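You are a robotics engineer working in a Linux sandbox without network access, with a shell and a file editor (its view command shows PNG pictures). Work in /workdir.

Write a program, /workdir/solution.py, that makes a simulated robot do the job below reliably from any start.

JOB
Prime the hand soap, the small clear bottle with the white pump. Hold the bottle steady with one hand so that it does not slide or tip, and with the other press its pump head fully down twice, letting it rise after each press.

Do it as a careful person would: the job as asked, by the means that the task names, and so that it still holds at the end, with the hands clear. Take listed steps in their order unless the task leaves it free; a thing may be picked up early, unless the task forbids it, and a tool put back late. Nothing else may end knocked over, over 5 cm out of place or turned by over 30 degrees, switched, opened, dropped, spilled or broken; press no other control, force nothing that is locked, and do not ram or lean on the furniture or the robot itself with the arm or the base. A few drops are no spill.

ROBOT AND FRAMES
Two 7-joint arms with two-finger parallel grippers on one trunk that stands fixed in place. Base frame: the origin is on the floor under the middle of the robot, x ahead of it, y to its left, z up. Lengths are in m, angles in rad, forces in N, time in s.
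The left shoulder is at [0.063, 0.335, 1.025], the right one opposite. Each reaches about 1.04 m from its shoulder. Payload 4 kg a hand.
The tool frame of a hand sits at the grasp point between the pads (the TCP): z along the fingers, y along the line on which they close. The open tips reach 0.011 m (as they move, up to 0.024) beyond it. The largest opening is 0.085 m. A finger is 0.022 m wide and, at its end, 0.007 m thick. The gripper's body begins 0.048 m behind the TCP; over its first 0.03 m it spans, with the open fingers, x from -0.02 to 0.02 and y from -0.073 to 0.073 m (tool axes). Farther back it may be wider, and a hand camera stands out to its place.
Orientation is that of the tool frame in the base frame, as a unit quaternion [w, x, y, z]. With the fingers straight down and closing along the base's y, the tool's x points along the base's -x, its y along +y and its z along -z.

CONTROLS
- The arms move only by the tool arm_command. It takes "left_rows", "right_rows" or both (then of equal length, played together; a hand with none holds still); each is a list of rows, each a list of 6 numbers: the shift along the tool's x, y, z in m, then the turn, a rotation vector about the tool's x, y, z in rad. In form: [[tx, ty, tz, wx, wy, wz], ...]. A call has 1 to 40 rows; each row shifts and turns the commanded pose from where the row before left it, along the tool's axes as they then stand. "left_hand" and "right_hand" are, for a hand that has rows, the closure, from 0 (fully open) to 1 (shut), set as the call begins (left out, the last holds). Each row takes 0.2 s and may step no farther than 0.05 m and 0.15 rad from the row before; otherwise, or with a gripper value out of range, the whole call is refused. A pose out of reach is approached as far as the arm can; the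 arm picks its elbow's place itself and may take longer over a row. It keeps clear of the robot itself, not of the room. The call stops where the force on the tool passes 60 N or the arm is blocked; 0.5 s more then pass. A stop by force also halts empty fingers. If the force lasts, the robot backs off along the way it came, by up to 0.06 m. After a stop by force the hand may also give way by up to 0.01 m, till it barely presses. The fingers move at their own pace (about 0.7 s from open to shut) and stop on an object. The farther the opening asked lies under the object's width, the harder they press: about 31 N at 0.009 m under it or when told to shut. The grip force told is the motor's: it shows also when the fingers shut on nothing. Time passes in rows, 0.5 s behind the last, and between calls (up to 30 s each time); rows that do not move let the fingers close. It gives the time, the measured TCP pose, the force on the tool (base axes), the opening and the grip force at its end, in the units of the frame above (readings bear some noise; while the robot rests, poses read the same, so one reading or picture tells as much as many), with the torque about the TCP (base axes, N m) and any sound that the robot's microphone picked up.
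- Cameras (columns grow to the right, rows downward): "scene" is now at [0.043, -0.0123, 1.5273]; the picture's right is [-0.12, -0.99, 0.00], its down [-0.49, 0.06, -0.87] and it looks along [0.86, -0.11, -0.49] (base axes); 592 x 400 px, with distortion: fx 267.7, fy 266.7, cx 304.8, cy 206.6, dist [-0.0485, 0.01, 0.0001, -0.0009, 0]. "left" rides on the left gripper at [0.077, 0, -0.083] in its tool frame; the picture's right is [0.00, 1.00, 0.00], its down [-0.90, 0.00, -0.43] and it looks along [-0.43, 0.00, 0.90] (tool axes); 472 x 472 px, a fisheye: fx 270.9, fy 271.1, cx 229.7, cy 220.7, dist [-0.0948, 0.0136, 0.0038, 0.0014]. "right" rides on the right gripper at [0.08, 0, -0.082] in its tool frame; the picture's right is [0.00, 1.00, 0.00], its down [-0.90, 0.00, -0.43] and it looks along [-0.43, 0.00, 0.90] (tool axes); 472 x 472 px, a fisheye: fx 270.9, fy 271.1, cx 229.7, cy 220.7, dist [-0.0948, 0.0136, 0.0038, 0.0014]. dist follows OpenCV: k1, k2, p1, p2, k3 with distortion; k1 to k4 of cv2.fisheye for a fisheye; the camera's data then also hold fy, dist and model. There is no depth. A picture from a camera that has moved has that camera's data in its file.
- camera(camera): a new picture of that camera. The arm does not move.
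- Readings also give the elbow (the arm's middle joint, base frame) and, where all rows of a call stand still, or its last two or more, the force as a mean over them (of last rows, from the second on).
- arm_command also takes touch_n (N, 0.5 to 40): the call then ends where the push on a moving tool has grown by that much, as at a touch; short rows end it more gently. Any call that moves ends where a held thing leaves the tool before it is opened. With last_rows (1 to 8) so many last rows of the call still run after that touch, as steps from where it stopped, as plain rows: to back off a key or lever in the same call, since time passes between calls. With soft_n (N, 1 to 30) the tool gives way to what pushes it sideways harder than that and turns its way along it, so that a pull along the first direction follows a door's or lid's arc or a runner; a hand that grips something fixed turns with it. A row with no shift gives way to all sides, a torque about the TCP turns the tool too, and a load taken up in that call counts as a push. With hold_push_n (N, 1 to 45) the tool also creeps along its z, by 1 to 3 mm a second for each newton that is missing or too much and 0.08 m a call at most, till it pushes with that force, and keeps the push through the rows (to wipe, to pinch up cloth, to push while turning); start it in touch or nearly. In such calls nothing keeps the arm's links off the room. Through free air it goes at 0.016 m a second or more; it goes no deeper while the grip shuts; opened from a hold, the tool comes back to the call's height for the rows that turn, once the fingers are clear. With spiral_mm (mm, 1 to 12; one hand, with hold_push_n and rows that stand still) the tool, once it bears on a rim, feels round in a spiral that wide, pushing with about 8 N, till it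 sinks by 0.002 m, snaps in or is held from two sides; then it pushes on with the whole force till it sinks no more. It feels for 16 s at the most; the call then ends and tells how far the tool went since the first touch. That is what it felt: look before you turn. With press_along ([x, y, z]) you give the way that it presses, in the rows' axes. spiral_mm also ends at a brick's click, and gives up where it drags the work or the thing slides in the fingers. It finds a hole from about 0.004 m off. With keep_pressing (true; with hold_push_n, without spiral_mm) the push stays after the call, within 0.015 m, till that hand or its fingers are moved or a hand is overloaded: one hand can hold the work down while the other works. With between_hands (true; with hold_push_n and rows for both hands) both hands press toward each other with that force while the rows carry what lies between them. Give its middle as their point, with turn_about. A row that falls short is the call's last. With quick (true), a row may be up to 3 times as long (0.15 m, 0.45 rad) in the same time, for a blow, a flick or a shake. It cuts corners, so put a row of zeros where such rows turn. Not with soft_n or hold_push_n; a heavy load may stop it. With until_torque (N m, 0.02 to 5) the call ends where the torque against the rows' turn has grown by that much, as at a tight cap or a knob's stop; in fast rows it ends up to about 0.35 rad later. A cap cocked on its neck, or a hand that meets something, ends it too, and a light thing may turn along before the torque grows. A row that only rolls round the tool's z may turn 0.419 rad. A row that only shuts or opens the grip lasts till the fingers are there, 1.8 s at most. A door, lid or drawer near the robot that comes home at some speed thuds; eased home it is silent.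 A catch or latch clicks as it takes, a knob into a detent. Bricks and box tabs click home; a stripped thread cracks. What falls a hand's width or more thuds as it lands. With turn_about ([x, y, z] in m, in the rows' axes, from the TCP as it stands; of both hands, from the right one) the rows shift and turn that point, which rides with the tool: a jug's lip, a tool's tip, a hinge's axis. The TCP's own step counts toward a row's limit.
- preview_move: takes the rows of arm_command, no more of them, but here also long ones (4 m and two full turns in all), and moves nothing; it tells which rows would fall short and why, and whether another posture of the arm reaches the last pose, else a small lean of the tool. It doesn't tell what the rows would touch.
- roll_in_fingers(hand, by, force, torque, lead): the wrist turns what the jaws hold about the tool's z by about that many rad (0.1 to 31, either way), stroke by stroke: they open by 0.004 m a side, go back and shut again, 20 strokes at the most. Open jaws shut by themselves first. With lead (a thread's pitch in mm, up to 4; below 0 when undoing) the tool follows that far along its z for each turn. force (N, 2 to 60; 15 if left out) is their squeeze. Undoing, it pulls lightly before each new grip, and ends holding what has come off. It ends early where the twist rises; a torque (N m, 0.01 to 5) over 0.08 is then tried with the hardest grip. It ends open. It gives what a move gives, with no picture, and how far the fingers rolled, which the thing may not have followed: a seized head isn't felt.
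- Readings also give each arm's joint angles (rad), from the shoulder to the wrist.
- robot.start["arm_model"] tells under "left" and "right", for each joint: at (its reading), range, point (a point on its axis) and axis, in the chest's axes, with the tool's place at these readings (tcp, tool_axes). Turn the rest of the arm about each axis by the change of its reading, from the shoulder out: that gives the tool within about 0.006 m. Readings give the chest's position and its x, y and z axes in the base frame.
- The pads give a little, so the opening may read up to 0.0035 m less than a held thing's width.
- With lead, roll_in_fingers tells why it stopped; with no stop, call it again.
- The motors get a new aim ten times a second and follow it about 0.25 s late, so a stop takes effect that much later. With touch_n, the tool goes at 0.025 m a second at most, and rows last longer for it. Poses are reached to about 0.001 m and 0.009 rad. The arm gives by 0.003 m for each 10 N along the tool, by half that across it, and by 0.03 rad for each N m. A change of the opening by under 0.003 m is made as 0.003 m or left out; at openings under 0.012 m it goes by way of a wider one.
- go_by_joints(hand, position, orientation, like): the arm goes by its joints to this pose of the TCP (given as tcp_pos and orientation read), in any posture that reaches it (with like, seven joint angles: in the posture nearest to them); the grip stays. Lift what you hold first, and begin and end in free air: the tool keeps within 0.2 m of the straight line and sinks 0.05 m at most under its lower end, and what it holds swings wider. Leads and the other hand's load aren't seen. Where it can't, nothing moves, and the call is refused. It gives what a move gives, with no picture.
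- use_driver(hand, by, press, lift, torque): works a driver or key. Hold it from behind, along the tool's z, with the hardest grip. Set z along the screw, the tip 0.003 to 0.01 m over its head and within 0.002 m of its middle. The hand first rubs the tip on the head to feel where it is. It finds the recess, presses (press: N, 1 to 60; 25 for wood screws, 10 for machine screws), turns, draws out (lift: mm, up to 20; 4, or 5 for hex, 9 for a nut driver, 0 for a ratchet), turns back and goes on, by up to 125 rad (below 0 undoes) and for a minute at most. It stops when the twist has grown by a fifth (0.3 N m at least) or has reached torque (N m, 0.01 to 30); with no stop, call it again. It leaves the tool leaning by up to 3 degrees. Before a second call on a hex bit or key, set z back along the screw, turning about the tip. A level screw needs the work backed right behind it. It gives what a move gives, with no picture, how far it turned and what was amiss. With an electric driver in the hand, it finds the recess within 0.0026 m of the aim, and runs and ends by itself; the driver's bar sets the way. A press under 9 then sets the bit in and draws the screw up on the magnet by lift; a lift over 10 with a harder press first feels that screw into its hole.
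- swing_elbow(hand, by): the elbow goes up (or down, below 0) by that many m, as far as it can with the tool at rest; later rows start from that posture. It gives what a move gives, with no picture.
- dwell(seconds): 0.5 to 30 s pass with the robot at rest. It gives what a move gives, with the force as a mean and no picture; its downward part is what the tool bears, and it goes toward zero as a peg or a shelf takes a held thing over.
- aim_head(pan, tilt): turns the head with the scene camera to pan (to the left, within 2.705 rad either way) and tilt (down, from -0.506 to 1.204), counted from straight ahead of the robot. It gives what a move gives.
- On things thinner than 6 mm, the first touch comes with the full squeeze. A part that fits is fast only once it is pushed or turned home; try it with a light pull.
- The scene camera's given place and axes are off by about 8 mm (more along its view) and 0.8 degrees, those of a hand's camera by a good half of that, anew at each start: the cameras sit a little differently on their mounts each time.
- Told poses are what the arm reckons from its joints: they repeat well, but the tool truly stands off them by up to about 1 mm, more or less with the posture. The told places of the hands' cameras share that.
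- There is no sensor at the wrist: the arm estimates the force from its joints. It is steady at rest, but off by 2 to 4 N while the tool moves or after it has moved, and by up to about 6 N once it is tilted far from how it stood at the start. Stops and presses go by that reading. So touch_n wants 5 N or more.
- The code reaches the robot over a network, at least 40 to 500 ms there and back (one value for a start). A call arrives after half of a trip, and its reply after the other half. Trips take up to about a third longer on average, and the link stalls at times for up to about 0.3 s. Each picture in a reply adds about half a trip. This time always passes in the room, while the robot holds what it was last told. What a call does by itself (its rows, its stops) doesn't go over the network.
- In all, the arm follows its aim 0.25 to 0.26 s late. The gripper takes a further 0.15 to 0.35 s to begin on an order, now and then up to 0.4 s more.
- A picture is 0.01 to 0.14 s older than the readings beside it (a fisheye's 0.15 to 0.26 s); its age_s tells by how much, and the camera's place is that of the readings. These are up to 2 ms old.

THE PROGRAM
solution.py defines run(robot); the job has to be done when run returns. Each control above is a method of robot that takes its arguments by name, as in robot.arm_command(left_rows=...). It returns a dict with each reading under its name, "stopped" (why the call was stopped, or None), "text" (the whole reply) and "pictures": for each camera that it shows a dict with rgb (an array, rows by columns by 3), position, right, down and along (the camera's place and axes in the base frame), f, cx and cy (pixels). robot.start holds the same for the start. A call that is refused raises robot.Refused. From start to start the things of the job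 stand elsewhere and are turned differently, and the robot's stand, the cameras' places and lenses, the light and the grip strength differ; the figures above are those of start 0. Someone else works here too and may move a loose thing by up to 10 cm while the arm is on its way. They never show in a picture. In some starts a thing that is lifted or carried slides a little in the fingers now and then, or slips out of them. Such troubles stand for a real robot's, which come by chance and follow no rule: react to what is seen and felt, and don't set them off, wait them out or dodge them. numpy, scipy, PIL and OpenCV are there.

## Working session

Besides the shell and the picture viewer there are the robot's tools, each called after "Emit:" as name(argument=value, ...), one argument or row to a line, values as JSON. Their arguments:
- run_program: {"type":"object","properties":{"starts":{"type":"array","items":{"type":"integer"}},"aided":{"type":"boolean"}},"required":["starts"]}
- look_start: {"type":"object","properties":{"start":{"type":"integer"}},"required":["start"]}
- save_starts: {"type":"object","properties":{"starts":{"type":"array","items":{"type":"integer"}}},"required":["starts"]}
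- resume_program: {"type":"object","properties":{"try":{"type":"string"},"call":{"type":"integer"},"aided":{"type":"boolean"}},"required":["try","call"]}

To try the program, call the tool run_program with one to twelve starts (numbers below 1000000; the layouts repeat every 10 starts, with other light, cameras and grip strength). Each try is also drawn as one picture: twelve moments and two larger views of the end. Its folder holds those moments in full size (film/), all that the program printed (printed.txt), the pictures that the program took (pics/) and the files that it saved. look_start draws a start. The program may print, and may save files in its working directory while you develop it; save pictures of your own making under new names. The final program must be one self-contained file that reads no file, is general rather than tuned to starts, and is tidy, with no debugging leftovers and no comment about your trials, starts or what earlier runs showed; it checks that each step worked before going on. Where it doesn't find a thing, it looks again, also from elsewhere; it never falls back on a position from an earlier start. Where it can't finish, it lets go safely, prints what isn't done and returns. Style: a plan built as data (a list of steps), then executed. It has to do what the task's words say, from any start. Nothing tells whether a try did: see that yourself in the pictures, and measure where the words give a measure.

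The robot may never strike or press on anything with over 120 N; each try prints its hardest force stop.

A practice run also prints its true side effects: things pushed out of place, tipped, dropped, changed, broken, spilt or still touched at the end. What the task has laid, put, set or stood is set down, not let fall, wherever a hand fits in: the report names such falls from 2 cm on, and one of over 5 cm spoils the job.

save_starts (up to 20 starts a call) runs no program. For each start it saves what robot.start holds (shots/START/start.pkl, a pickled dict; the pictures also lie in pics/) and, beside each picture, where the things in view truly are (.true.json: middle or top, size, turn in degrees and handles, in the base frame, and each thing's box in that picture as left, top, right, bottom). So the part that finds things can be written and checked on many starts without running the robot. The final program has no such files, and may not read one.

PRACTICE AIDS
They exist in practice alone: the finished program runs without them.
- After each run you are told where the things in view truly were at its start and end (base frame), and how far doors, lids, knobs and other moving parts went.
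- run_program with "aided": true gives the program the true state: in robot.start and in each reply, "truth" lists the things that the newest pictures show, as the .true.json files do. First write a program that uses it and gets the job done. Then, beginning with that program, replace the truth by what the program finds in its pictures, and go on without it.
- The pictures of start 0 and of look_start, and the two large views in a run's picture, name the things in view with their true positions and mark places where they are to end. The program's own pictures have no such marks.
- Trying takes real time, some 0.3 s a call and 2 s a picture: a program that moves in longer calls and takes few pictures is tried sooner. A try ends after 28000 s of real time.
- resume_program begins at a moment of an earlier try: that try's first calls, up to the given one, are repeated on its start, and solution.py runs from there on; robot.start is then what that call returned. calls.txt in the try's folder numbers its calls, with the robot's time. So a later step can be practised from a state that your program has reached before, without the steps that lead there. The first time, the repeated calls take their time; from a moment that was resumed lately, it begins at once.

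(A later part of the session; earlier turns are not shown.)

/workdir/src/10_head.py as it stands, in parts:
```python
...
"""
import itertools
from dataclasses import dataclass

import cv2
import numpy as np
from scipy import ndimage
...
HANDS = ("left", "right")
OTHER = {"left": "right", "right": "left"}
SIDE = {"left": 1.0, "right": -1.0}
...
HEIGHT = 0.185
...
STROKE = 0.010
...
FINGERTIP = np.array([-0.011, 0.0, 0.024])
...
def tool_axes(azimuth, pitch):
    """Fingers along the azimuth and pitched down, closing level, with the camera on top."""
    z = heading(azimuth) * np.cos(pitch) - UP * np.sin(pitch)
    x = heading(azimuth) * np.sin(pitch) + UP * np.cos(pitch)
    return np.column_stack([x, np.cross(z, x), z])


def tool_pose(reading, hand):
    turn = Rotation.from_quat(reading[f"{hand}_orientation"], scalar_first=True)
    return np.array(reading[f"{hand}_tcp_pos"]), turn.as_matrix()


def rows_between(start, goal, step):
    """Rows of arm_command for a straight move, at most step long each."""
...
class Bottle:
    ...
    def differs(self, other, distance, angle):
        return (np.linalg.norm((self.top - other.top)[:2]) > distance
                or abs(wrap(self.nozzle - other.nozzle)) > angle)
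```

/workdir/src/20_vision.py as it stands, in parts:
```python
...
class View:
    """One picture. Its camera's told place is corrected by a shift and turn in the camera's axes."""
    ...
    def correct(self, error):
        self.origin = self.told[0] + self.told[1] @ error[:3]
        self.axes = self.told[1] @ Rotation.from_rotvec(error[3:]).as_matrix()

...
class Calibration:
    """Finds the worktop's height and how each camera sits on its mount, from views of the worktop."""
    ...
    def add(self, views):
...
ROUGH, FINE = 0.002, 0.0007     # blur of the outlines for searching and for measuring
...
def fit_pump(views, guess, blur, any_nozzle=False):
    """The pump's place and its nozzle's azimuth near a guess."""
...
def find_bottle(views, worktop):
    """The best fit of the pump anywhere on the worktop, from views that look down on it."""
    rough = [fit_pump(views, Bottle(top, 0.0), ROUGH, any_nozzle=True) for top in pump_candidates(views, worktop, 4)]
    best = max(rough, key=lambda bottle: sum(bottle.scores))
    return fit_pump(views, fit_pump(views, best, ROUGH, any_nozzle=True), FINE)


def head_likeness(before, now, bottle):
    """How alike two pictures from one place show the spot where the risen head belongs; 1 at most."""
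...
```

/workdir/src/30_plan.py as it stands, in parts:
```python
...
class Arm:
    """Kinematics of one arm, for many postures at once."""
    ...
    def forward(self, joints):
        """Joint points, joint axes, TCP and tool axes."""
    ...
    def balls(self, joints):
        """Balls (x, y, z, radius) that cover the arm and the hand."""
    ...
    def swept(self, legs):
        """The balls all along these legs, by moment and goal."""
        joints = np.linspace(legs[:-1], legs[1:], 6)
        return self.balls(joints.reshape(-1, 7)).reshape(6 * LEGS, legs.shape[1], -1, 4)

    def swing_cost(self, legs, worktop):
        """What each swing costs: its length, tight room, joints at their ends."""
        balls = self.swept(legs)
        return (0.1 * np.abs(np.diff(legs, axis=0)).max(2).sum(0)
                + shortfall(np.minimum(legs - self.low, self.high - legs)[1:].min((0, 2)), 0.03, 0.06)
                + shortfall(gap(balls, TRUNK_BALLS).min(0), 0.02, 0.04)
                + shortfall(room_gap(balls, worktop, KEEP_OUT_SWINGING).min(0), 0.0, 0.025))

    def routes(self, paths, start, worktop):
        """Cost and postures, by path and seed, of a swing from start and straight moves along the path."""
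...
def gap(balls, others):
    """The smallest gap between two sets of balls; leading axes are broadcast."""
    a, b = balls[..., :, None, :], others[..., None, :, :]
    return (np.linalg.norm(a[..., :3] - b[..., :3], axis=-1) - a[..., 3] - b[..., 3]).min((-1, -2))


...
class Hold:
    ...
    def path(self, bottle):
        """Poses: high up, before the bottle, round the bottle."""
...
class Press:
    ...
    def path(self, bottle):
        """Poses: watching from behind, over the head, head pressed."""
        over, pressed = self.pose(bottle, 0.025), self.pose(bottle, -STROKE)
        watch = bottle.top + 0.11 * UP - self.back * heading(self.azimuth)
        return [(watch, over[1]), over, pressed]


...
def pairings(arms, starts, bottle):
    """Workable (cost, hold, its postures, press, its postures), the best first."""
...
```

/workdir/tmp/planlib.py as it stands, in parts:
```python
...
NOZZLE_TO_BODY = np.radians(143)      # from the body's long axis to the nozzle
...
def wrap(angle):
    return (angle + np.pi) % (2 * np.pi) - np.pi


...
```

```bash
cd /workdir; cat > src/40_job.py <<'EOF'
# ---------------------------------------------------------------- the robot

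STILL = [0.0] * 6
FULL_OPENING = 0.085


class StartOver(Exception):
    """Something is amiss that letting go and finding the bottle anew may mend."""


class GiveUp(Exception):
    """The job cannot be finished."""


class Rig:
    """The arms and fingers. It remembers each hand's way in, to lead it out the same way."""

    def __init__(self, robot):
        self.robot, self.reading = robot, robot.start
        self.arms = {hand: Arm(robot.start, hand) for hand in HANDS}
        self.aim = {hand: self.pose(hand) for hand in HANDS}
        self.way_in = {hand: [] for hand in HANDS}

    def read(self, hand, name):
        return np.array(self.reading[f"{hand}_{name}"])

    def pose(self, hand):
        return tool_pose(self.reading, hand)

    def postures(self):
        return {hand: self.read(hand, "joint angles") for hand in HANDS}

    def set_opening(self, hand, opening):
        self.reading = self.robot.arm_command(**{f"{hand}_rows": [STILL] * 5,
                                                 f"{hand}_hand": 1.0 - opening / FULL_OPENING})

    def steer(self, hand, pose, step, **options):
        """Lead the commanded pose straight to this one. False if the call was stopped."""
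        rows = rows_between(self.aim[hand], pose, step) + [STILL] * 2
        self.reading = self.robot.arm_command(**{f"{hand}_rows": rows}, **options)
        self.aim[hand] = self.pose(hand) if self.reading["stopped"] else pose
        return not self.reading["stopped"]

    def move(self, hand, pose, step=0.02, **options):
        """A straight move that ends in free air. False if the tool did not get there."""
        for _ in range(2):
            if not self.steer(hand, pose, step, **options):
                return False
            if np.linalg.norm(self.pose(hand)[0] - pose[0]) < 0.003:
                return True
            self.aim[hand] = self.pose(hand)
        return False

    def advance(self, hand, pose):
        """A slow move toward the bottle that ends at any touch."""
        self.way_in[hand].append(self.aim[hand])
        if not self.move(hand, pose, touch_n=12.0):
            raise StartOver(f"the {hand} hand was held up on its way")

    def withdraw(self, hand):
        while self.way_in[hand]:
            self.move(hand, self.way_in[hand].pop())

    def can_follow(self, hand, path):
        poses = [self.aim[hand]] + path
        rows = [row for start, goal in zip(poses, poses[1:]) for row in rows_between(start, goal, 0.02)]
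        return "fall short" not in self.robot.preview_move(**{f"{hand}_rows": rows})["text"]

    def safe_swings(self, goals, worktop):
        """(hand, legs) for both arms to these postures, in an order that keeps them apart, or None."""
        arms, now = self.arms, self.postures()
        legs = {hand: arms[hand].legs(now[hand], goals[hand][None]) for hand in HANDS}
        if any(np.isinf(arms[hand].swing_cost(legs[hand], worktop)) for hand in HANDS):
            return None
        for first, second in OTHER.items():
            if all(gap(arms[hand].swept(legs[hand]), arms[OTHER[hand]].balls(standing[None])).min() > 0.025
                   for hand, standing in ((first, now[second]), (second, goals[first]))):
                return [(hand, legs[hand][1:, 0]) for hand in (first, second)]
        return None

    def swing(self, hand, legs):
        """Go by joints through these postures. False if the arm did not get to the last."""
        for joints, place, axes in zip(legs, *self.arms[hand].forward(legs)[2:]):
            orientation = Rotation.from_matrix(axes).as_quat(scalar_first=True)
            try:
                self.reading = self.robot.go_by_joints(hand=hand, position=place.tolist(),
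                                                       orientation=orientation.tolist(), like=joints.tolist())
            except self.robot.Refused:
                return False
            self.aim[hand] = self.pose(hand)
            if self.reading["stopped"]:
                return False
        return True


# ---------------------------------------------------------------- the job

# Where to look from: the left hand's (x, y, height over the worktop, azimuth, pitch), which
# the right hand mirrors, and the head's (pan, tilt).
VANTAGES = [((0.42, 0.24, 0.34, -0.5, 0.6), (0.0, 0.7)),
            ((0.56, 0.30, 0.32, -1.0, 0.6), (0.2, 0.65)),
            ((0.38, 0.15, 0.36, -0.2, 0.8), (-0.2, 0.8))]
CONVINCING = 0.37     # outline score from which a fit is taken for the pump
ALIKE = 0.75          # likeness from which the pump head counts as unmoved
HOVER = 0.02          # the finger's height over the risen head between presses


class Job:
    """What is known so far, and the steps that the plan is made of."""

    def __init__(self, robot):
        self.robot, self.rig = robot, Rig(robot)
        self.first_views = [View(camera, picture) for camera, picture in robot.start["pictures"].items()]
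        self.cameras = Calibration(self.first_views)
        self.cameras.add(self.first_views)
        self.bottle = self.hold = self.press = None
        self.view_at_rest = self.view_risen = None

    def view(self, camera):
        view = View(camera, self.robot.camera(camera=camera)["pictures"][camera])
        view.correct(self.cameras.mounts[camera])
        return view

    def locate(self, views):
        """The upright bottle, if two of these views clearly show it."""
        bottle = find_bottle(views, self.cameras.worktop)
        upright = abs(bottle.top[2] - self.cameras.worktop - HEIGHT) < 0.012
        return bottle if upright and np.mean(sorted(bottle.scores)[-2:]) > CONVINCING else None

    def take_vantage(self, x, y, height, azimuth, pitch):
        rig, worktop, goals = self.rig, self.cameras.worktop, {}
        for hand, now in rig.postures().items():
            pose = np.array([x, y * SIDE[hand], worktop + height]), tool_axes(azimuth * SIDE[hand], pitch)
            costs, postures = rig.arms[hand].routes([[pose]], now, worktop)
            goals[hand] = postures[0, costs[0].argmin(), 0]
        for hand, legs in rig.safe_swings(goals, worktop) or []:
            if not rig.swing(hand, legs):
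                return

    def find(self):
        for hands, (pan, tilt) in VANTAGES:
            self.take_vantage(*hands)
            self.robot.aim_head(pan=pan, tilt=tilt)
            views = [self.view(camera) for camera in Calibration.CAMERAS]
            self.cameras = Calibration(views)
            self.cameras.add(self.first_views + views)
            self.bottle = self.locate(views)
            if self.bottle:
                return
        raise GiveUp("no upright soap bottle is to be seen")

    def take_up(self, swings, ways):
        """Swing each arm to the start of its way. Gives the way that proves impassable, if any."""
        for hand, legs in swings:
            if not (self.rig.swing(hand, legs) and self.rig.can_follow(hand, ways[hand].path(self.bottle)[1:])):
                return ways[hand]
        return None

    def bring_hands(self):
        rig, impassable = self.rig, []
        for _, hold, hold_joints, press, press_joints in pairings(rig.arms, rig.postures(), self.bottle):
            if hold in impassable or press in impassable:
                continue
            swings = rig.safe_swings({hold.hand: hold_joints[0], press.hand: press_joints[0]}, self.cameras.worktop)
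            if not swings:
                continue
            failed = self.take_up(swings, {hold.hand: hold, press.hand: press})
            if not failed:
                self.hold, self.press = hold, press
                return
            impassable.append(failed)
        raise GiveUp("the bottle is out of reach for two hands")

    def make_finger(self):
        self.rig.set_opening(self.press.hand, 0.0)
        if self.rig.read(self.press.hand, "gripper_width") > 0.006:
            raise StartOver("the pressing hand did not shut")

    def measure(self):
        views = [self.view(self.hold.hand), self.view(self.press.hand)]
        self.cameras.add(views)
        seen = self.locate(views)
        if not seen or seen.differs(self.bottle, 0.012, 0.12):
            raise StartOver("the bottle is not where it was")
        self.bottle, self.view_at_rest = seen, views[1]

    def keep_in_sight(self):
        """Make sure that the bottle still stands there, and refine its place from close by."""
        views = [self.view(self.hold.hand), self.view(self.press.hand)]
        seen = fit_pump(views, fit_pump(views, self.bottle, ROUGH), FINE)
        if max(seen.scores) > CONVINCING and not seen.differs(self.bottle, 0.007, 0.2):
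            self.bottle.top[:2] = seen.top[:2]
        elif head_likeness(self.view_at_rest, views[1], self.bottle) < ALIKE:
            raise StartOver("the bottle is not where it was")

    def approach(self, stage):
        """Lead the holding hand to this pose of its path in short moves, with a look after each."""
        hand = self.hold.hand
        count = int(np.linalg.norm(self.hold.path(self.bottle)[stage][0] - self.rig.aim[hand][0]) / 0.06) + 1
        for remaining in range(count, 0, -1):
            here, (place, axes) = self.rig.aim[hand][0], self.hold.path(self.bottle)[stage]
            self.rig.advance(hand, (here + (place - here) / remaining, axes))
            self.keep_in_sight()

    def check_grip(self):
        width, force = (self.rig.read(self.hold.hand, name) for name in ("gripper_width", "gripper_force"))
        if abs(width - self.hold.width) > 0.005 or force < 5.0:
            raise StartOver("the bottle is not in the fingers")

    def grip(self):
        self.rig.advance(self.hold.hand, self.hold.path(self.bottle)[-1])
        self.rig.set_opening(self.hold.hand, self.hold.width - 0.008)
        self.check_grip()
        self.keep_in_sight()

    def hover(self):
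        self.rig.advance(self.press.hand, self.press.pose(self.bottle, HOVER))
        self.view_risen = self.view(self.hold.hand)

    def head_is_up(self):
        return head_likeness(self.view_risen, self.view(self.hold.hand), self.bottle) > ALIKE

    def push_to_stop(self):
        """Push down step by step till the finger meets something firm. Gives how deep it then is."""
        rig, hand = self.rig, self.press.hand
        rig.steer(hand, self.press.pose(self.bottle, 0.008), 0.005)
        depth, unloaded = -0.008, rig.read(hand, "contact_force")[2]
        for aimed in np.arange(0.015, 0.06, 0.005):
            went_on = rig.steer(hand, self.press.pose(self.bottle, -aimed), 0.005)
            place, axes = rig.pose(hand)
            before, depth = depth, (self.bottle.top - place - axes @ FINGERTIP)[2]
            push = rig.read(hand, "contact_force")[2] - unloaded
            if push > 35.0 or (push > 14.0 and (depth - before < 0.001 or not went_on)):
                return depth
            if depth > 2 * STROKE or not went_on:
                break
        raise StartOver("the finger found no firm stop")

    def press_down(self):
        self.check_grip()
        self.rig.way_in[self.press.hand].append(self.rig.aim[self.press.hand])
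        if abs(self.push_to_stop() - STROKE) > 0.7 * STROKE or self.head_is_up():
            raise StartOver("the pump head did not go fully down")

    def let_rise(self):
        if not self.rig.move(self.press.hand, self.press.pose(self.bottle, HOVER), 0.01):
            raise StartOver("the finger did not lift")
        for _ in range(5):
            self.robot.dwell(seconds=1.0)
            if self.head_is_up():
                return
        raise StartOver("the pump head did not come back to its place")

    def let_go(self):
        if self.hold:
            self.rig.withdraw(self.press.hand)
            for hand in HANDS:
                self.rig.set_opening(hand, FULL_OPENING)
            if self.rig.read(self.hold.hand, "gripper_width") < FULL_OPENING - 0.01:
                raise GiveUp("the holding hand did not open")
            self.rig.withdraw(self.hold.hand)

    def check_standing(self):
        if not self.locate([self.view(hand) for hand in HANDS]):
            self.find()


TAKE_HOLD = [("find the bottle", Job.find),
             ("bring both hands near", Job.bring_hands),
             ("shut the pressing hand", Job.make_finger),
             ("measure the bottle's place", Job.measure),
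             ("lower the holding hand", partial(Job.approach, stage=1)),
             ("reach round the bottle", partial(Job.approach, stage=2)),
             ("grip the bottle", Job.grip),
             ("bring the finger over the pump", Job.hover)]
PUMP = [("press the pump a first time", Job.press_down),
        ("let it rise", Job.let_rise),
        ("press the pump a second time", Job.press_down),
        ("let it rise again", Job.let_rise)]
FINISH = [("let go and move clear", Job.let_go),
          ("check that the bottle stands", Job.check_standing)]
PLAN = TAKE_HOLD + PUMP + FINISH
FRESH_STARTS = 4


def execute(job, steps):
    """Work off the list. After a mishap, take hold anew and go on with the steps that remain."""
    for _ in range(1 + FRESH_STARTS):
        try:
            while steps:
                steps[0][1](job)
                del steps[0]
            return
        except StartOver as mishap:
            print(f"Could not {steps[0][0]}: {mishap}.")
            job.let_go()
            steps[:] = TAKE_HOLD + [step for step in steps if step not in TAKE_HOLD]
    raise GiveUp("too many mishaps")


def run(robot):
    job, steps = Job(robot), list(PLAN)
    try:
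        execute(job, steps)
        print("The pump was pressed fully down twice, and the bottle stands free.")
    except (GiveUp, robot.Refused) as reason:
        print(f"Stopped: {reason}. Not done: {'; '.join(name for name, _ in steps)}.")
        with suppress(GiveUp, robot.Refused):
            job.let_go()
EOF
python - <<'EOF'
p='/workdir/src/10_head.py'; s=open(p).read()
s=s.replace("import itertools\nfrom dataclasses import dataclass\n","import itertools\nfrom contextlib import suppress\nfrom dataclasses import dataclass\nfrom functools import partial\n")
open(p,'w').write(s)
EOF
tail -c 200 src/10_head.py | cat -A | tail -4; tail -n 3 src/20_vision.py | cat -A | cut -c1-60;  tail -n 3 src/30_plan.py | cat -A | cut -c1-60
```

```text
        return (np.linalg.norm((self.top - other.top)[:2]) > distance$
                or abs(wrap(self.nozzle - other.nozzle)) > angle)$
$
$
               for shift in shifts)$
$
$
    return sorted((item for item in found if np.isfinite(ite
$
$
```

```bash
cd /workdir; python - <<'EOF'
p='src/40_job.py'; s=open(p).read()
s=s.replace('''            self.aim[hand] = self.pose(hand)
            if self.reading["stopped"]:
                return False
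        return True
''','''            self.aim[hand] = self.pose(hand) if self.reading["stopped"] else (place, axes)
            if self.reading["stopped"]:
                return False
        return True
''')
open(p,'w').write(s)
EOF
cat > src/90_dev.py <<'EOF'


# ---- dev logging
import pickle, time
np.set_printoptions(precision=4, suppress=True, linewidth=220)
_log = open('log.txt', 'w'); _shots = []; _truth = [None]
def L(*a): print(*a, file=_log, flush=True)
class Spy:
    def __init__(s, r): s._r = r; s.start = r.start; s.Refused = r.Refused
    def __getattr__(s, n):
        def f(**k):
            try: r = getattr(s._r, n)(**k)
            except s.Refused as e: L('   REFUSED', n, e); raise
            h = k.get('hand') or ('left' if 'left_rows' in k else 'right' if 'right_rows' in k else None)
            if n == 'camera':
                _shots.append((_step[0], k['camera'], r['pictures'][k['camera']], r.get('truth')))
            elif n == 'preview_move': L('   preview', h, r['text'][:200].replace('\n', ' '))
            elif h:
                extra = ''
                if n == 'go_by_joints': extra = 'dq %.2f' % np.abs(np.array(r[h + '_joint angles']) - k['like']).max()
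                if 'truth' in r: extra += str([(x['centre'], x.get('yaw'), x.get('now')) for x in r['truth'] if 'soap' in x['name']])
                L('  ', n[:3], h, 't%.1f' % r['t'], r['stopped'], np.array(r[h + '_tcp_pos']), 'F', r[h + '_contact_force'], 'w', r[h + '_gripper_width'], r[h + '_gripper_force'], 'q', np.round(r[h + '_joint angles'], 2), extra)
            return r
        return f
_step = ['']
def _wrap(name, f):
    def g(job):
        _step[0] = name; t = time.process_time(); L(name)
        f(job); L('  = %.1fs cpu' % (time.process_time() - t), job.bottle and (job.bottle.top, 'yaw %.0f' % np.degrees(wrap(job.bottle.nozzle - NOZZLE_TO_BODY))), 'worktop %.4f' % job.cameras.worktop, job.cameras.support)
        if 'near' in name: L('  ', job.hold, job.press)
    return name, g
TAKE_HOLD[:] = [_wrap(*s) for s in TAKE_HOLD]
PLAN = TAKE_HOLD + [_wrap(*s) for s in PUMP + FINISH]
_fit, _like, _run = fit_pump, head_likeness, run
def fit_pump(views, guess, blur, any_nozzle=False):
    b = _fit(views, guess, blur, any_nozzle)
    if blur == FINE: L('     fit', b.top, 'yaw %.1f' % np.degrees(wrap(b.nozzle - NOZZLE_TO_BODY)), np.round(b.scores, 2))
    return b
def head_likeness(*a):
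    v = _like(*a); L('     likeness %.2f' % v); return v
def run(robot):
    try: _run(Spy(robot))
    finally: pickle.dump(_shots, open('shots.pkl', 'wb'))
EOF
cat > mk.sh <<'EOF'
cat src/10_head.py src/20_vision.py src/30_plan.py src/40_job.py > tmp/planlib.py
case "$1" in
 dev) cat tmp/planlib.py src/90_dev.py $2 > solution.py;;
 final) cp tmp/planlib.py solution.py;;
esac
EOF
sh mk.sh dev; python -c "import ast;ast.parse(open('solution.py').read())"; python -m pyflakes solution.py 2>&1 | head
```

```text
python3.13: No module named pyflakes
```

Emit:
run_program(
  starts=[20,26],
)

```text
start 20: the program ran to its end; ended at 162 s after 97 calls; force stops 0; side effects: none; picture: runs/005_start20/film.png
truly, at the start (base frame, m): hand soap bottle middle [0.693, -0.042, 0.99], turned 170.0 degrees; hand soap pump middle [0.697, -0.047, 1.087], slid to -0.0 (shut 0.0, open 0.01)
truly, at the end (base frame, m): hand soap bottle middle [0.693, -0.043, 0.99], turned 170.0 degrees; hand soap pump middle [0.697, -0.048, 1.087], slid to -0.0 (shut 0.0, open 0.01); dish brush middle [0.71, 0.195, 0.93], turned -82.0 degrees; fork middle [0.775, 0.195, 0.921], turned -87.0 degrees
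truly, parts that move: hand soap pump slides from 0 (shut) to 10 (open) mm: -0 at the start, -0 to 10.5 on the way, -0 at the end; cutlery drawer slides from 0 (shut) to 420 (open) mm: 0 at the start, 0 to 0 on the way, 0 at the end; flip top turns from 0 (shut) to 150 (open) degrees: -0 at the start, -0 to -0 on the way, -0 at the end
Could not measure the bottle's place: the bottle is not where it was.
The pump was pressed fully down twice, and the bottle stands free.

start 26: the program ran to its end; ended at 224 s after 146 calls; force stops 0; side effects: none; picture: runs/005_start26/film.png
truly, at the start (base frame, m): hand soap bottle middle [0.874, -0.104, 0.99], turned 74.0 degrees; hand soap pump middle [0.869, -0.108, 1.087], slid to -0.0 (shut 0.0, open 0.01)
truly, at the end (base frame, m): hand soap bottle middle [0.874, -0.104, 0.99], turned 74.0 degrees; hand soap pump middle [0.87, -0.108, 1.087], slid to -0.0 (shut 0.0, open 0.01); dish brush middle [0.71, 0.145, 0.93], turned -82.0 degrees; fork middle [0.775, 0.145, 0.921], turned -87.0 degrees; flip top middle [1.096, -0.035, 1.095], turned to -0.0 degrees (shut 0.0, open 150.0); sterilising fluid cap middle [1.089, 0.015, 1.093], turned -2.0 degrees; tumbler middle [0.85, 0.215, 0.956], turned -90.0 degrees; washing-up liquid bottle middle [1.096, -0.035, 1.001], turned -18.0 degrees; sterilising fluid bottle middle [1.089, 0.015, 0.997], turned -2.0 degrees; grey plastic tub middle [1.089, -0.038, 0.941], turned -92.0 degrees; swivel spout middle [0.975, -0.574, 1.194], turned to -61.5 degrees (shut -62.0, open 0.0); sponge middle [0.98, 0.2, 0.926]
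truly, parts that move: hand soap pump slides from 0 (shut) to 10 (open) mm: -0 at the start, -0 to 10.5 on the way, -0 at the end; flip top turns from 0 (shut) to 150 (open) degrees: -0 at the start, -0 to -0 on the way, -0 at the end; spray bottle trigger turns from 0 (shut) to 20 (open) degrees: -0 at the start, -0 to -0 on the way, -0 at the end; swivel spout turns from -62 (shut) to 0 (open) degrees: -61.5 at the start, -61.5 to -61.5 on the way, -61.5 at the end; big bowl plug knob slides from 0 (shut) to 7 (open) mm: 0 at the start, 0 to 0 on the way, 0 at the end
Could not measure the bottle's place: the bottle is not where it was.
The pump was pressed fully down twice, and the bottle stands free.
```

```bash
cd /workdir; cut -c1-190 runs/005_start20/log.txt
```

```text
find the bottle
   go_ left t3.6 None [0.3819 0.1444 1.2536] F [0.2, 0.3, -1.6] w 0.0851 0.0 q [ 0.4   0.01  0.1   1.24 -0.26  1.69  2.03] dq 0.11
   go_ left t5.8 None [0.4006 0.1929 1.2517] F [-0.4, 1.1, -2.1] w 0.0851 0.0 q [ 0.03 -0.2   0.06  1.59 -0.52  1.36  1.56] dq 0.04
   go_ left t8.2 None [0.4198 0.2406 1.2494] F [-0.2, 0.9, -0.8] w 0.0851 0.1 q [-0.28 -0.43 -0.02  1.94 -0.77  0.97  0.99] dq 0.02
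   go_ right t10.4 None [ 0.3674 -0.187   1.2536] F [1.3, 0.7, 1.8] w 0.0851 0.0 q [ 0.31 -0.07  0.11  1.31 -0.26  1.7   2.12] dq 0.11
   go_ right t12.7 None [ 0.3939 -0.2132  1.2516] F [0.7, -0.6, -0.2] w 0.0851 0.1 q [-0.02 -0.23  0.09  1.61 -0.53  1.38  1.61] dq 0.03
   go_ right t15.3 None [ 0.4205 -0.2402  1.2491] F [1.1, -1.4, 0.4] w 0.0851 0.1 q [-0.29 -0.43 -0.02  1.95 -0.78  0.97  1.  ] dq 0.01
     fit [ 0.6942 -0.0433  1.088 ] yaw 159.7 [0.31 0.59 0.14]
  = 2.4s cpu (array([ 0.6942, -0.0433,  1.088 ]), 'yaw 160') worktop 0.9109 995
bring both hands near
   go_ left t28.2 None [0.4759 0.1585 1.2319] F [-0.8, 3.9, -1.2] w 0.0851 0.1 q [-0.21 -0.35 -0.33  2.04 -0.82  0.48  0.92] dq 0.02
   go_ left t30.8 None [0.5312 0.0781 1.2151] F [0.6, 3.8, -1.1] w 0.0851 0.0 q [-0.05 -0.11 -0.57  2.08 -0.89 -0.12  0.89] dq 0.05
   go_ left t33.4 None [ 0.5862 -0.0033  1.1977] F [0.3, 6.8, -0.4] w 0.0851 0.0 q [ 0.02  0.29 -0.9   1.98 -0.93 -0.73  0.93] dq 0.02
   preview left every row is in reach
   go_ right t35.3 None [ 0.4937 -0.2092  1.2316] F [0.8, -0.5, 2.1] w 0.0851 0.1 q [-0.21 -0.13 -0.09  1.71 -0.69  1.03  1.06] dq 0.01
   go_ right t36.9 None [ 0.5674 -0.1787  1.2141] F [1.1, -1.4, 1.6] w 0.0851 0.0 q [-0.14  0.16 -0.13  1.41 -0.59  1.15  1.08] dq 0.04
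   go_ right t38.8 None [ 0.6418 -0.1485  1.1977] F [2.9, -1.6, 0.5] w 0.0851 0.1 q [-0.1   0.46 -0.22  1.   -0.48  1.34  1.05] dq 0.02
   preview right every row is in reach
  = 6.6s cpu (array([ 0.6942, -0.0433,  1.088 ]), 'yaw 160') worktop 0.9109 995
   Hold(hand='left', on_body=True, turn=3.141592653589793, pitch=0.2, back=0.11, cost=0.0) Press(hand='right', azimuth=np.float64(1.1071025648734079), pitch=0.9, back=0.118, cost=np.float64(
shut the pressing hand
   arm right t41.5 None [ 0.6416 -0.1483  1.1982] F [2.7, -1.9, 0.4] w 0.0 21.4 q [-0.1   0.46 -0.22  1.   -0.48  1.34  1.05] 
  = 0.0s cpu (array([ 0.6942, -0.0433,  1.088 ]), 'yaw 160') worktop 0.9109 995
measure the bottle's place
     fit [ 0.6926 -0.0438  1.0958] yaw 167.7 [0.49 0.6 ]
   arm left t44.3 None [ 0.5862 -0.0031  1.1979] F [0.8, 5.5, -2.0] w 0.0851 0.1 q [ 0.02  0.29 -0.9   1.98 -0.93 -0.73  0.93] 
   arm right t47.0 None [ 0.6416 -0.1483  1.1982] F [2.7, -1.9, 0.3] w 0.0848 0.0 q [-0.1   0.46 -0.22  1.   -0.48  1.34  1.05] 
find the bottle
   go_ left t49.7 None [0.5301 0.0769 1.2165] F [1.8, 1.8, -2.2] w 0.0851 0.1 q [-0.11 -0.11 -0.62  2.07 -0.81 -0.1   0.79] dq 0.07
   go_ left t52.2 None [0.4745 0.1589 1.2345] F [1.3, 1.7, -3.5] w 0.0851 0.1 q [-0.18 -0.35 -0.3   2.04 -0.8   0.47  0.89] dq 0.03
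   go_ left t54.4 None [0.42   0.2404 1.2525] F [2.0, 0.7, -1.5] w 0.0851 0.0 q [-0.29 -0.43 -0.02  1.94 -0.78  0.97  1.  ] dq 0.01
   go_ right t56.3 None [ 0.5668 -0.1796  1.2164] F [0.1, -2.4, 1.7] w 0.0848 0.1 q [-0.06  0.14 -0.09  1.4  -0.51  1.13  1.02] dq 0.03
   go_ right t57.9 None [ 0.4934 -0.21    1.2341] F [1.1, -0.5, 1.5] w 0.0848 0.0 q [ 0.11 -0.16  0.11  1.71 -0.5   0.94  0.89] dq 0.01
   go_ right t59.5 None [ 0.4193 -0.2403  1.2525] F [1.4, -3.7, 1.8] w 0.0848 0.0 q [ 0.23 -0.46  0.22  1.94 -0.45  0.81  0.68] dq 0.01
     fit [ 0.6928 -0.0424  1.0933] yaw 171.1 [0.43 0.64 0.67]
  = 2.3s cpu (array([ 0.6928, -0.0424,  1.0933]), 'yaw 171') worktop 0.9136 866
bring both hands near
   go_ left t72.6 None [0.4727 0.1522 1.2355] F [0.0, 4.9, -0.9] w 0.0851 0.0 q [-0.12 -0.37 -0.31  2.13 -0.99  0.31  1.11] dq 0.02
   go_ left t75.7 None [0.5264 0.0637 1.2194] F [1.6, 4.8, -3.8] w 0.0851 0.1 q [-0.04 -0.04 -0.74  2.17 -0.8  -0.5   0.76] dq 0.09
   go_ left t78.9 None [ 0.5791 -0.0247  1.2034] F [1.3, 6.6, 0.3] w 0.0851 0.1 q [ 0.2   0.52 -1.09  1.89 -1.03 -1.32  1.07] dq 0.08
   preview left every row is in reach
   go_ right t80.6 None [ 0.493  -0.2095  1.2358] F [2.7, -2.0, 1.0] w 0.0848 0.1 q [ 0.13 -0.16  0.12  1.7  -0.5   0.95  0.88] dq 0.02
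   go_ right t82.3 None [ 0.5666 -0.1786  1.2196] F [1.7, -2.0, 1.6] w 0.0848 0.1 q [-0.03  0.14 -0.06  1.38 -0.5   1.14  1.01] dq 0.01
   go_ right t84.1 None [ 0.6405 -0.1485  1.2033] F [1.4, -0.4, -0.4] w 0.0848 0.0 q [-0.11  0.47 -0.24  0.98 -0.46  1.36  1.04] dq 0.01
   preview right every row is in reach
  = 6.5s cpu (array([ 0.6928, -0.0424,  1.0933]), 'yaw 171') worktop 0.9136 866
   Hold(hand='left', on_body=True, turn=3.141592653589793, pitch=0.12, back=0.11, cost=0.24000000000000005) Press(hand='right', azimuth=np.float64(1.109094417158031), pitch=0.9, back=0.118, 
shut the pressing hand
   arm right t86.7 None [ 0.6401 -0.1484  1.2035] F [1.1, -0.3, -0.1] w 0.0 23.3 q [-0.11  0.46 -0.24  0.98 -0.46  1.35  1.04] 
  = 0.0s cpu (array([ 0.6928, -0.0424,  1.0933]), 'yaw 171') worktop 0.9136 866
measure the bottle's place
     fit [ 0.6921 -0.043   1.097 ] yaw 168.8 [0.61 0.63]
  = 0.8s cpu (array([ 0.6921, -0.043 ,  1.097 ]), 'yaw 169') worktop 0.9119 1346
lower the holding hand
   arm left t91.1 None [ 0.5781 -0.0235  1.1483] F [0.8, 4.9, -0.7] w 0.0851 0.0 q [ 0.22  0.61 -1.04  2.   -0.9  -1.38  0.93] 
     fit [ 0.6919 -0.0431  1.0963] yaw 169.5 [0.57 0.64]
   arm left t94.8 None [ 0.5768 -0.022   1.0934] F [1.8, 3.3, 0.3] w 0.0851 0.0 q [ 0.28  0.72 -0.96  2.08 -0.81 -1.49  0.81] 
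     fit [ 0.6921 -0.0427  1.0953] yaw 169.6 [0.49 0.65]
   arm left t98.5 None [ 0.5767 -0.0199  1.0386] F [1.6, 5.7, -0.6] w 0.0851 0.0 q [ 0.33  0.85 -0.89  2.12 -0.72 -1.6   0.71] 
     fit [ 0.6922 -0.0427  1.094 ] yaw 169.8 [0.38 0.65]
  = 0.4s cpu (array([ 0.6922, -0.0427,  1.097 ]), 'yaw 169') worktop 0.9119 1346
reach round the bottle
   arm left t102.4 None [ 0.6306 -0.0298  1.0185] F [-0.2, 2.4, -1.8] w 0.0851 0.0 q [ 0.3   0.92 -0.83  1.99 -0.62 -1.5   0.74] 
     fit [ 0.6924 -0.0429  1.0941] yaw 169.7 [0.37 0.66]
   arm left t106.3 None [ 0.6843 -0.0416  0.9986] F [1.6, 3.8, -1.8] w 0.0851 0.0 q [ 0.27  1.   -0.8   1.84 -0.54 -1.4   0.79] 
     fit [ 0.6926 -0.0432  1.094 ] yaw 170.0 [0.36 0.66]
  = 0.3s cpu (array([ 0.6926, -0.0432,  1.097 ]), 'yaw 169') worktop 0.9119 1346
grip the bottle
   arm left t108.0 None [ 0.6844 -0.0416  0.9988] F [1.7, 3.9, -1.7] w 0.0851 0.1 q [ 0.27  1.   -0.8   1.84 -0.54 -1.4   0.79] 
   arm left t110.4 None [ 0.6845 -0.0418  0.9989] F [1.8, 4.2, -2.2] w 0.0454 24.8 q [ 0.27  1.   -0.8   1.83 -0.54 -1.4   0.79] 
     fit [ 0.6925 -0.0445  1.0939] yaw 169.4 [0.36 0.67]
  = 0.1s cpu (array([ 0.6925, -0.0445,  1.097 ]), 'yaw 169') worktop 0.9119 1346
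bring the finger over the pump
   arm right t117.0 None [ 0.6897 -0.0502  1.1428] F [2.7, 0.2, 2.9] w 0.0 23.6 q [ 0.09  0.62 -0.23  0.91 -0.39  1.19  0.93] 
  = 0.0s cpu (array([ 0.6925, -0.0445,  1.097 ]), 'yaw 169') worktop 0.9119 1346
press the pump a first time
   arm right t118.8 None [ 0.6896 -0.0505  1.1312] F [2.1, 0.4, 3.9] w 0.0 23.2 q [ 0.09  0.62 -0.23  0.95 -0.4   1.15  0.94] 
   arm right t120.8 None [ 0.689  -0.05    1.1145] F [3.7, -0.2, 8.9] w 0.0 20.5 q [ 0.08  0.62 -0.24  1.02 -0.41  1.09  0.98] 
   arm right t122.3 None [ 0.689  -0.05    1.1119] F [3.3, -0.3, 10.3] w 0.0 18.9 q [ 0.07  0.62 -0.25  1.03 -0.41  1.08  0.99] 
   arm right t123.5 None [ 0.6891 -0.0499  1.1094] F [2.1, -0.4, 13.0] w 0.0 19.4 q [ 0.07  0.61 -0.25  1.04 -0.41  1.06  0.99] 
   arm right t124.9 None [ 0.689  -0.0499  1.1085] F [1.8, -0.5, 17.5] w 0.0 19.2 q [ 0.07  0.61 -0.25  1.05 -0.42  1.05  1.  ] 
   arm right t126.2 None [ 0.6889 -0.0499  1.1083] F [0.9, -1.4, 22.4] w 0.0 18.9 q [ 0.06  0.61 -0.26  1.06 -0.42  1.04  1.01] 
     likeness 0.18
  = 0.0s cpu (array([ 0.6925, -0.0445,  1.097 ]), 'yaw 169') worktop 0.9119 1346
let it rise
   arm right t128.6 None [ 0.6889 -0.0503  1.1426] F [1.9, -0.3, 1.4] w 0.0 22.7 q [ 0.09  0.62 -0.23  0.91 -0.39  1.18  0.92] 
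     likeness 0.99
  = 0.0s cpu (array([ 0.6925, -0.0445,  1.097 ]), 'yaw 169') worktop 0.9119 1346
press the pump a second time
   arm right t132.1 None [ 0.6897 -0.0512  1.1306] F [2.0, -0.8, 0.5] w 0.0 24.1 q [ 0.08  0.62 -0.24  0.95 -0.39  1.15  0.94] 
   arm right t134.1 None [ 0.6894 -0.0506  1.1141] F [0.7, -3.8, 7.2] w 0.0 19.0 q [ 0.07  0.62 -0.25  1.02 -0.4   1.09  0.98] 
   arm right t135.6 None [ 0.6892 -0.0507  1.1111] F [0.9, -3.9, 9.9] w 0.0 19.3 q [ 0.07  0.62 -0.25  1.03 -0.4   1.08  0.98] 
   arm right t136.8 None [ 0.6893 -0.0506  1.1087] F [0.5, -3.8, 13.5] w 0.0 19.2 q [ 0.07  0.62 -0.26  1.04 -0.41  1.06  0.99] 
   arm right t138.2 None [ 0.6892 -0.0505  1.1084] F [0.3, -4.2, 18.3] w 0.0 19.2 q [ 0.06  0.61 -0.26  1.05 -0.41  1.05  1.  ] 
     likeness 0.20
  = 0.0s cpu (array([ 0.6925, -0.0445,  1.097 ]), 'yaw 169') worktop 0.9119 1346
let it rise again
   arm right t140.7 None [ 0.6895 -0.051   1.1422] F [2.2, 0.2, 1.5] w 0.0 23.3 q [ 0.08  0.62 -0.24  0.91 -0.38  1.18  0.92] 
     likeness 0.98
  = 0.0s cpu (array([ 0.6925, -0.0445,  1.097 ]), 'yaw 169') worktop 0.9119 1346
let go and move clear
   arm right t143.8 None [ 0.6893 -0.0509  1.1424] F [2.3, 0.2, 1.4] w 0.0 23.3 q [ 0.08  0.62 -0.24  0.91 -0.38  1.18  0.92] 
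   arm right t145.1 None [ 0.6894 -0.0509  1.1424] F [2.2, 0.2, 1.4] w 0.0 23.7 q [ 0.08  0.62 -0.24  0.91 -0.38  1.18  0.92] 
   arm right t147.5 None [ 0.6398 -0.1482  1.2027] F [2.6, -2.5, 0.1] w 0.0 23.4 q [-0.13  0.47 -0.27  0.98 -0.45  1.35  1.03] 
   arm left t149.7 None [ 0.6846 -0.0414  0.999 ] F [2.4, 4.4, -1.0] w 0.0848 0.0 q [ 0.27  1.   -0.8   1.83 -0.54 -1.4   0.79] 
   arm right t152.3 None [ 0.6399 -0.1482  1.2025] F [2.6, -2.6, 0.1] w 0.0851 0.1 q [-0.13  0.47 -0.27  0.98 -0.45  1.35  1.03] 
   arm left t153.7 None [ 0.6846 -0.0414  0.9989] F [2.5, 4.3, -1.0] w 0.0848 0.0 q [ 0.27  1.   -0.8   1.83 -0.54 -1.4   0.79] 
   arm left t155.3 None [ 0.6304 -0.0304  1.0188] F [2.1, 5.0, -3.5] w 0.0848 0.0 q [ 0.29  0.93 -0.84  1.99 -0.62 -1.51  0.76] 
   arm left t157.0 None [ 0.5768 -0.0199  1.0389] F [1.1, 3.9, -3.4] w 0.0848 0.0 q [ 0.32  0.85 -0.9   2.12 -0.72 -1.61  0.72] 
   arm left t158.6 None [ 0.5774 -0.0217  1.0933] F [0.8, 3.5, -3.1] w 0.0848 0.0 q [ 0.27  0.73 -0.97  2.07 -0.81 -1.5   0.82] 
   arm left t160.2 None [ 0.5786 -0.0228  1.1491] F [1.4, 3.5, -2.5] w 0.0848 0.1 q [ 0.21  0.61 -1.04  2.   -0.9  -1.38  0.93] 
   arm left t161.9 None [ 0.5793 -0.025   1.2032] F [1.5, 5.7, -2.7] w 0.0848 0.0 q [ 0.2   0.52 -1.08  1.89 -1.03 -1.32  1.07] 
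  = 0.0s cpu (array([ 0.6925, -0.0445,  1.097 ]), 'yaw 169') worktop 0.9119 1346
check that the bottle stands
     fit [ 0.6925 -0.0442  1.0962] yaw 168.6 [0.61 0.65]
  = 0.6s cpu (array([ 0.6925, -0.0445,  1.097 ]), 'yaw 169') worktop 0.9119 1346
```

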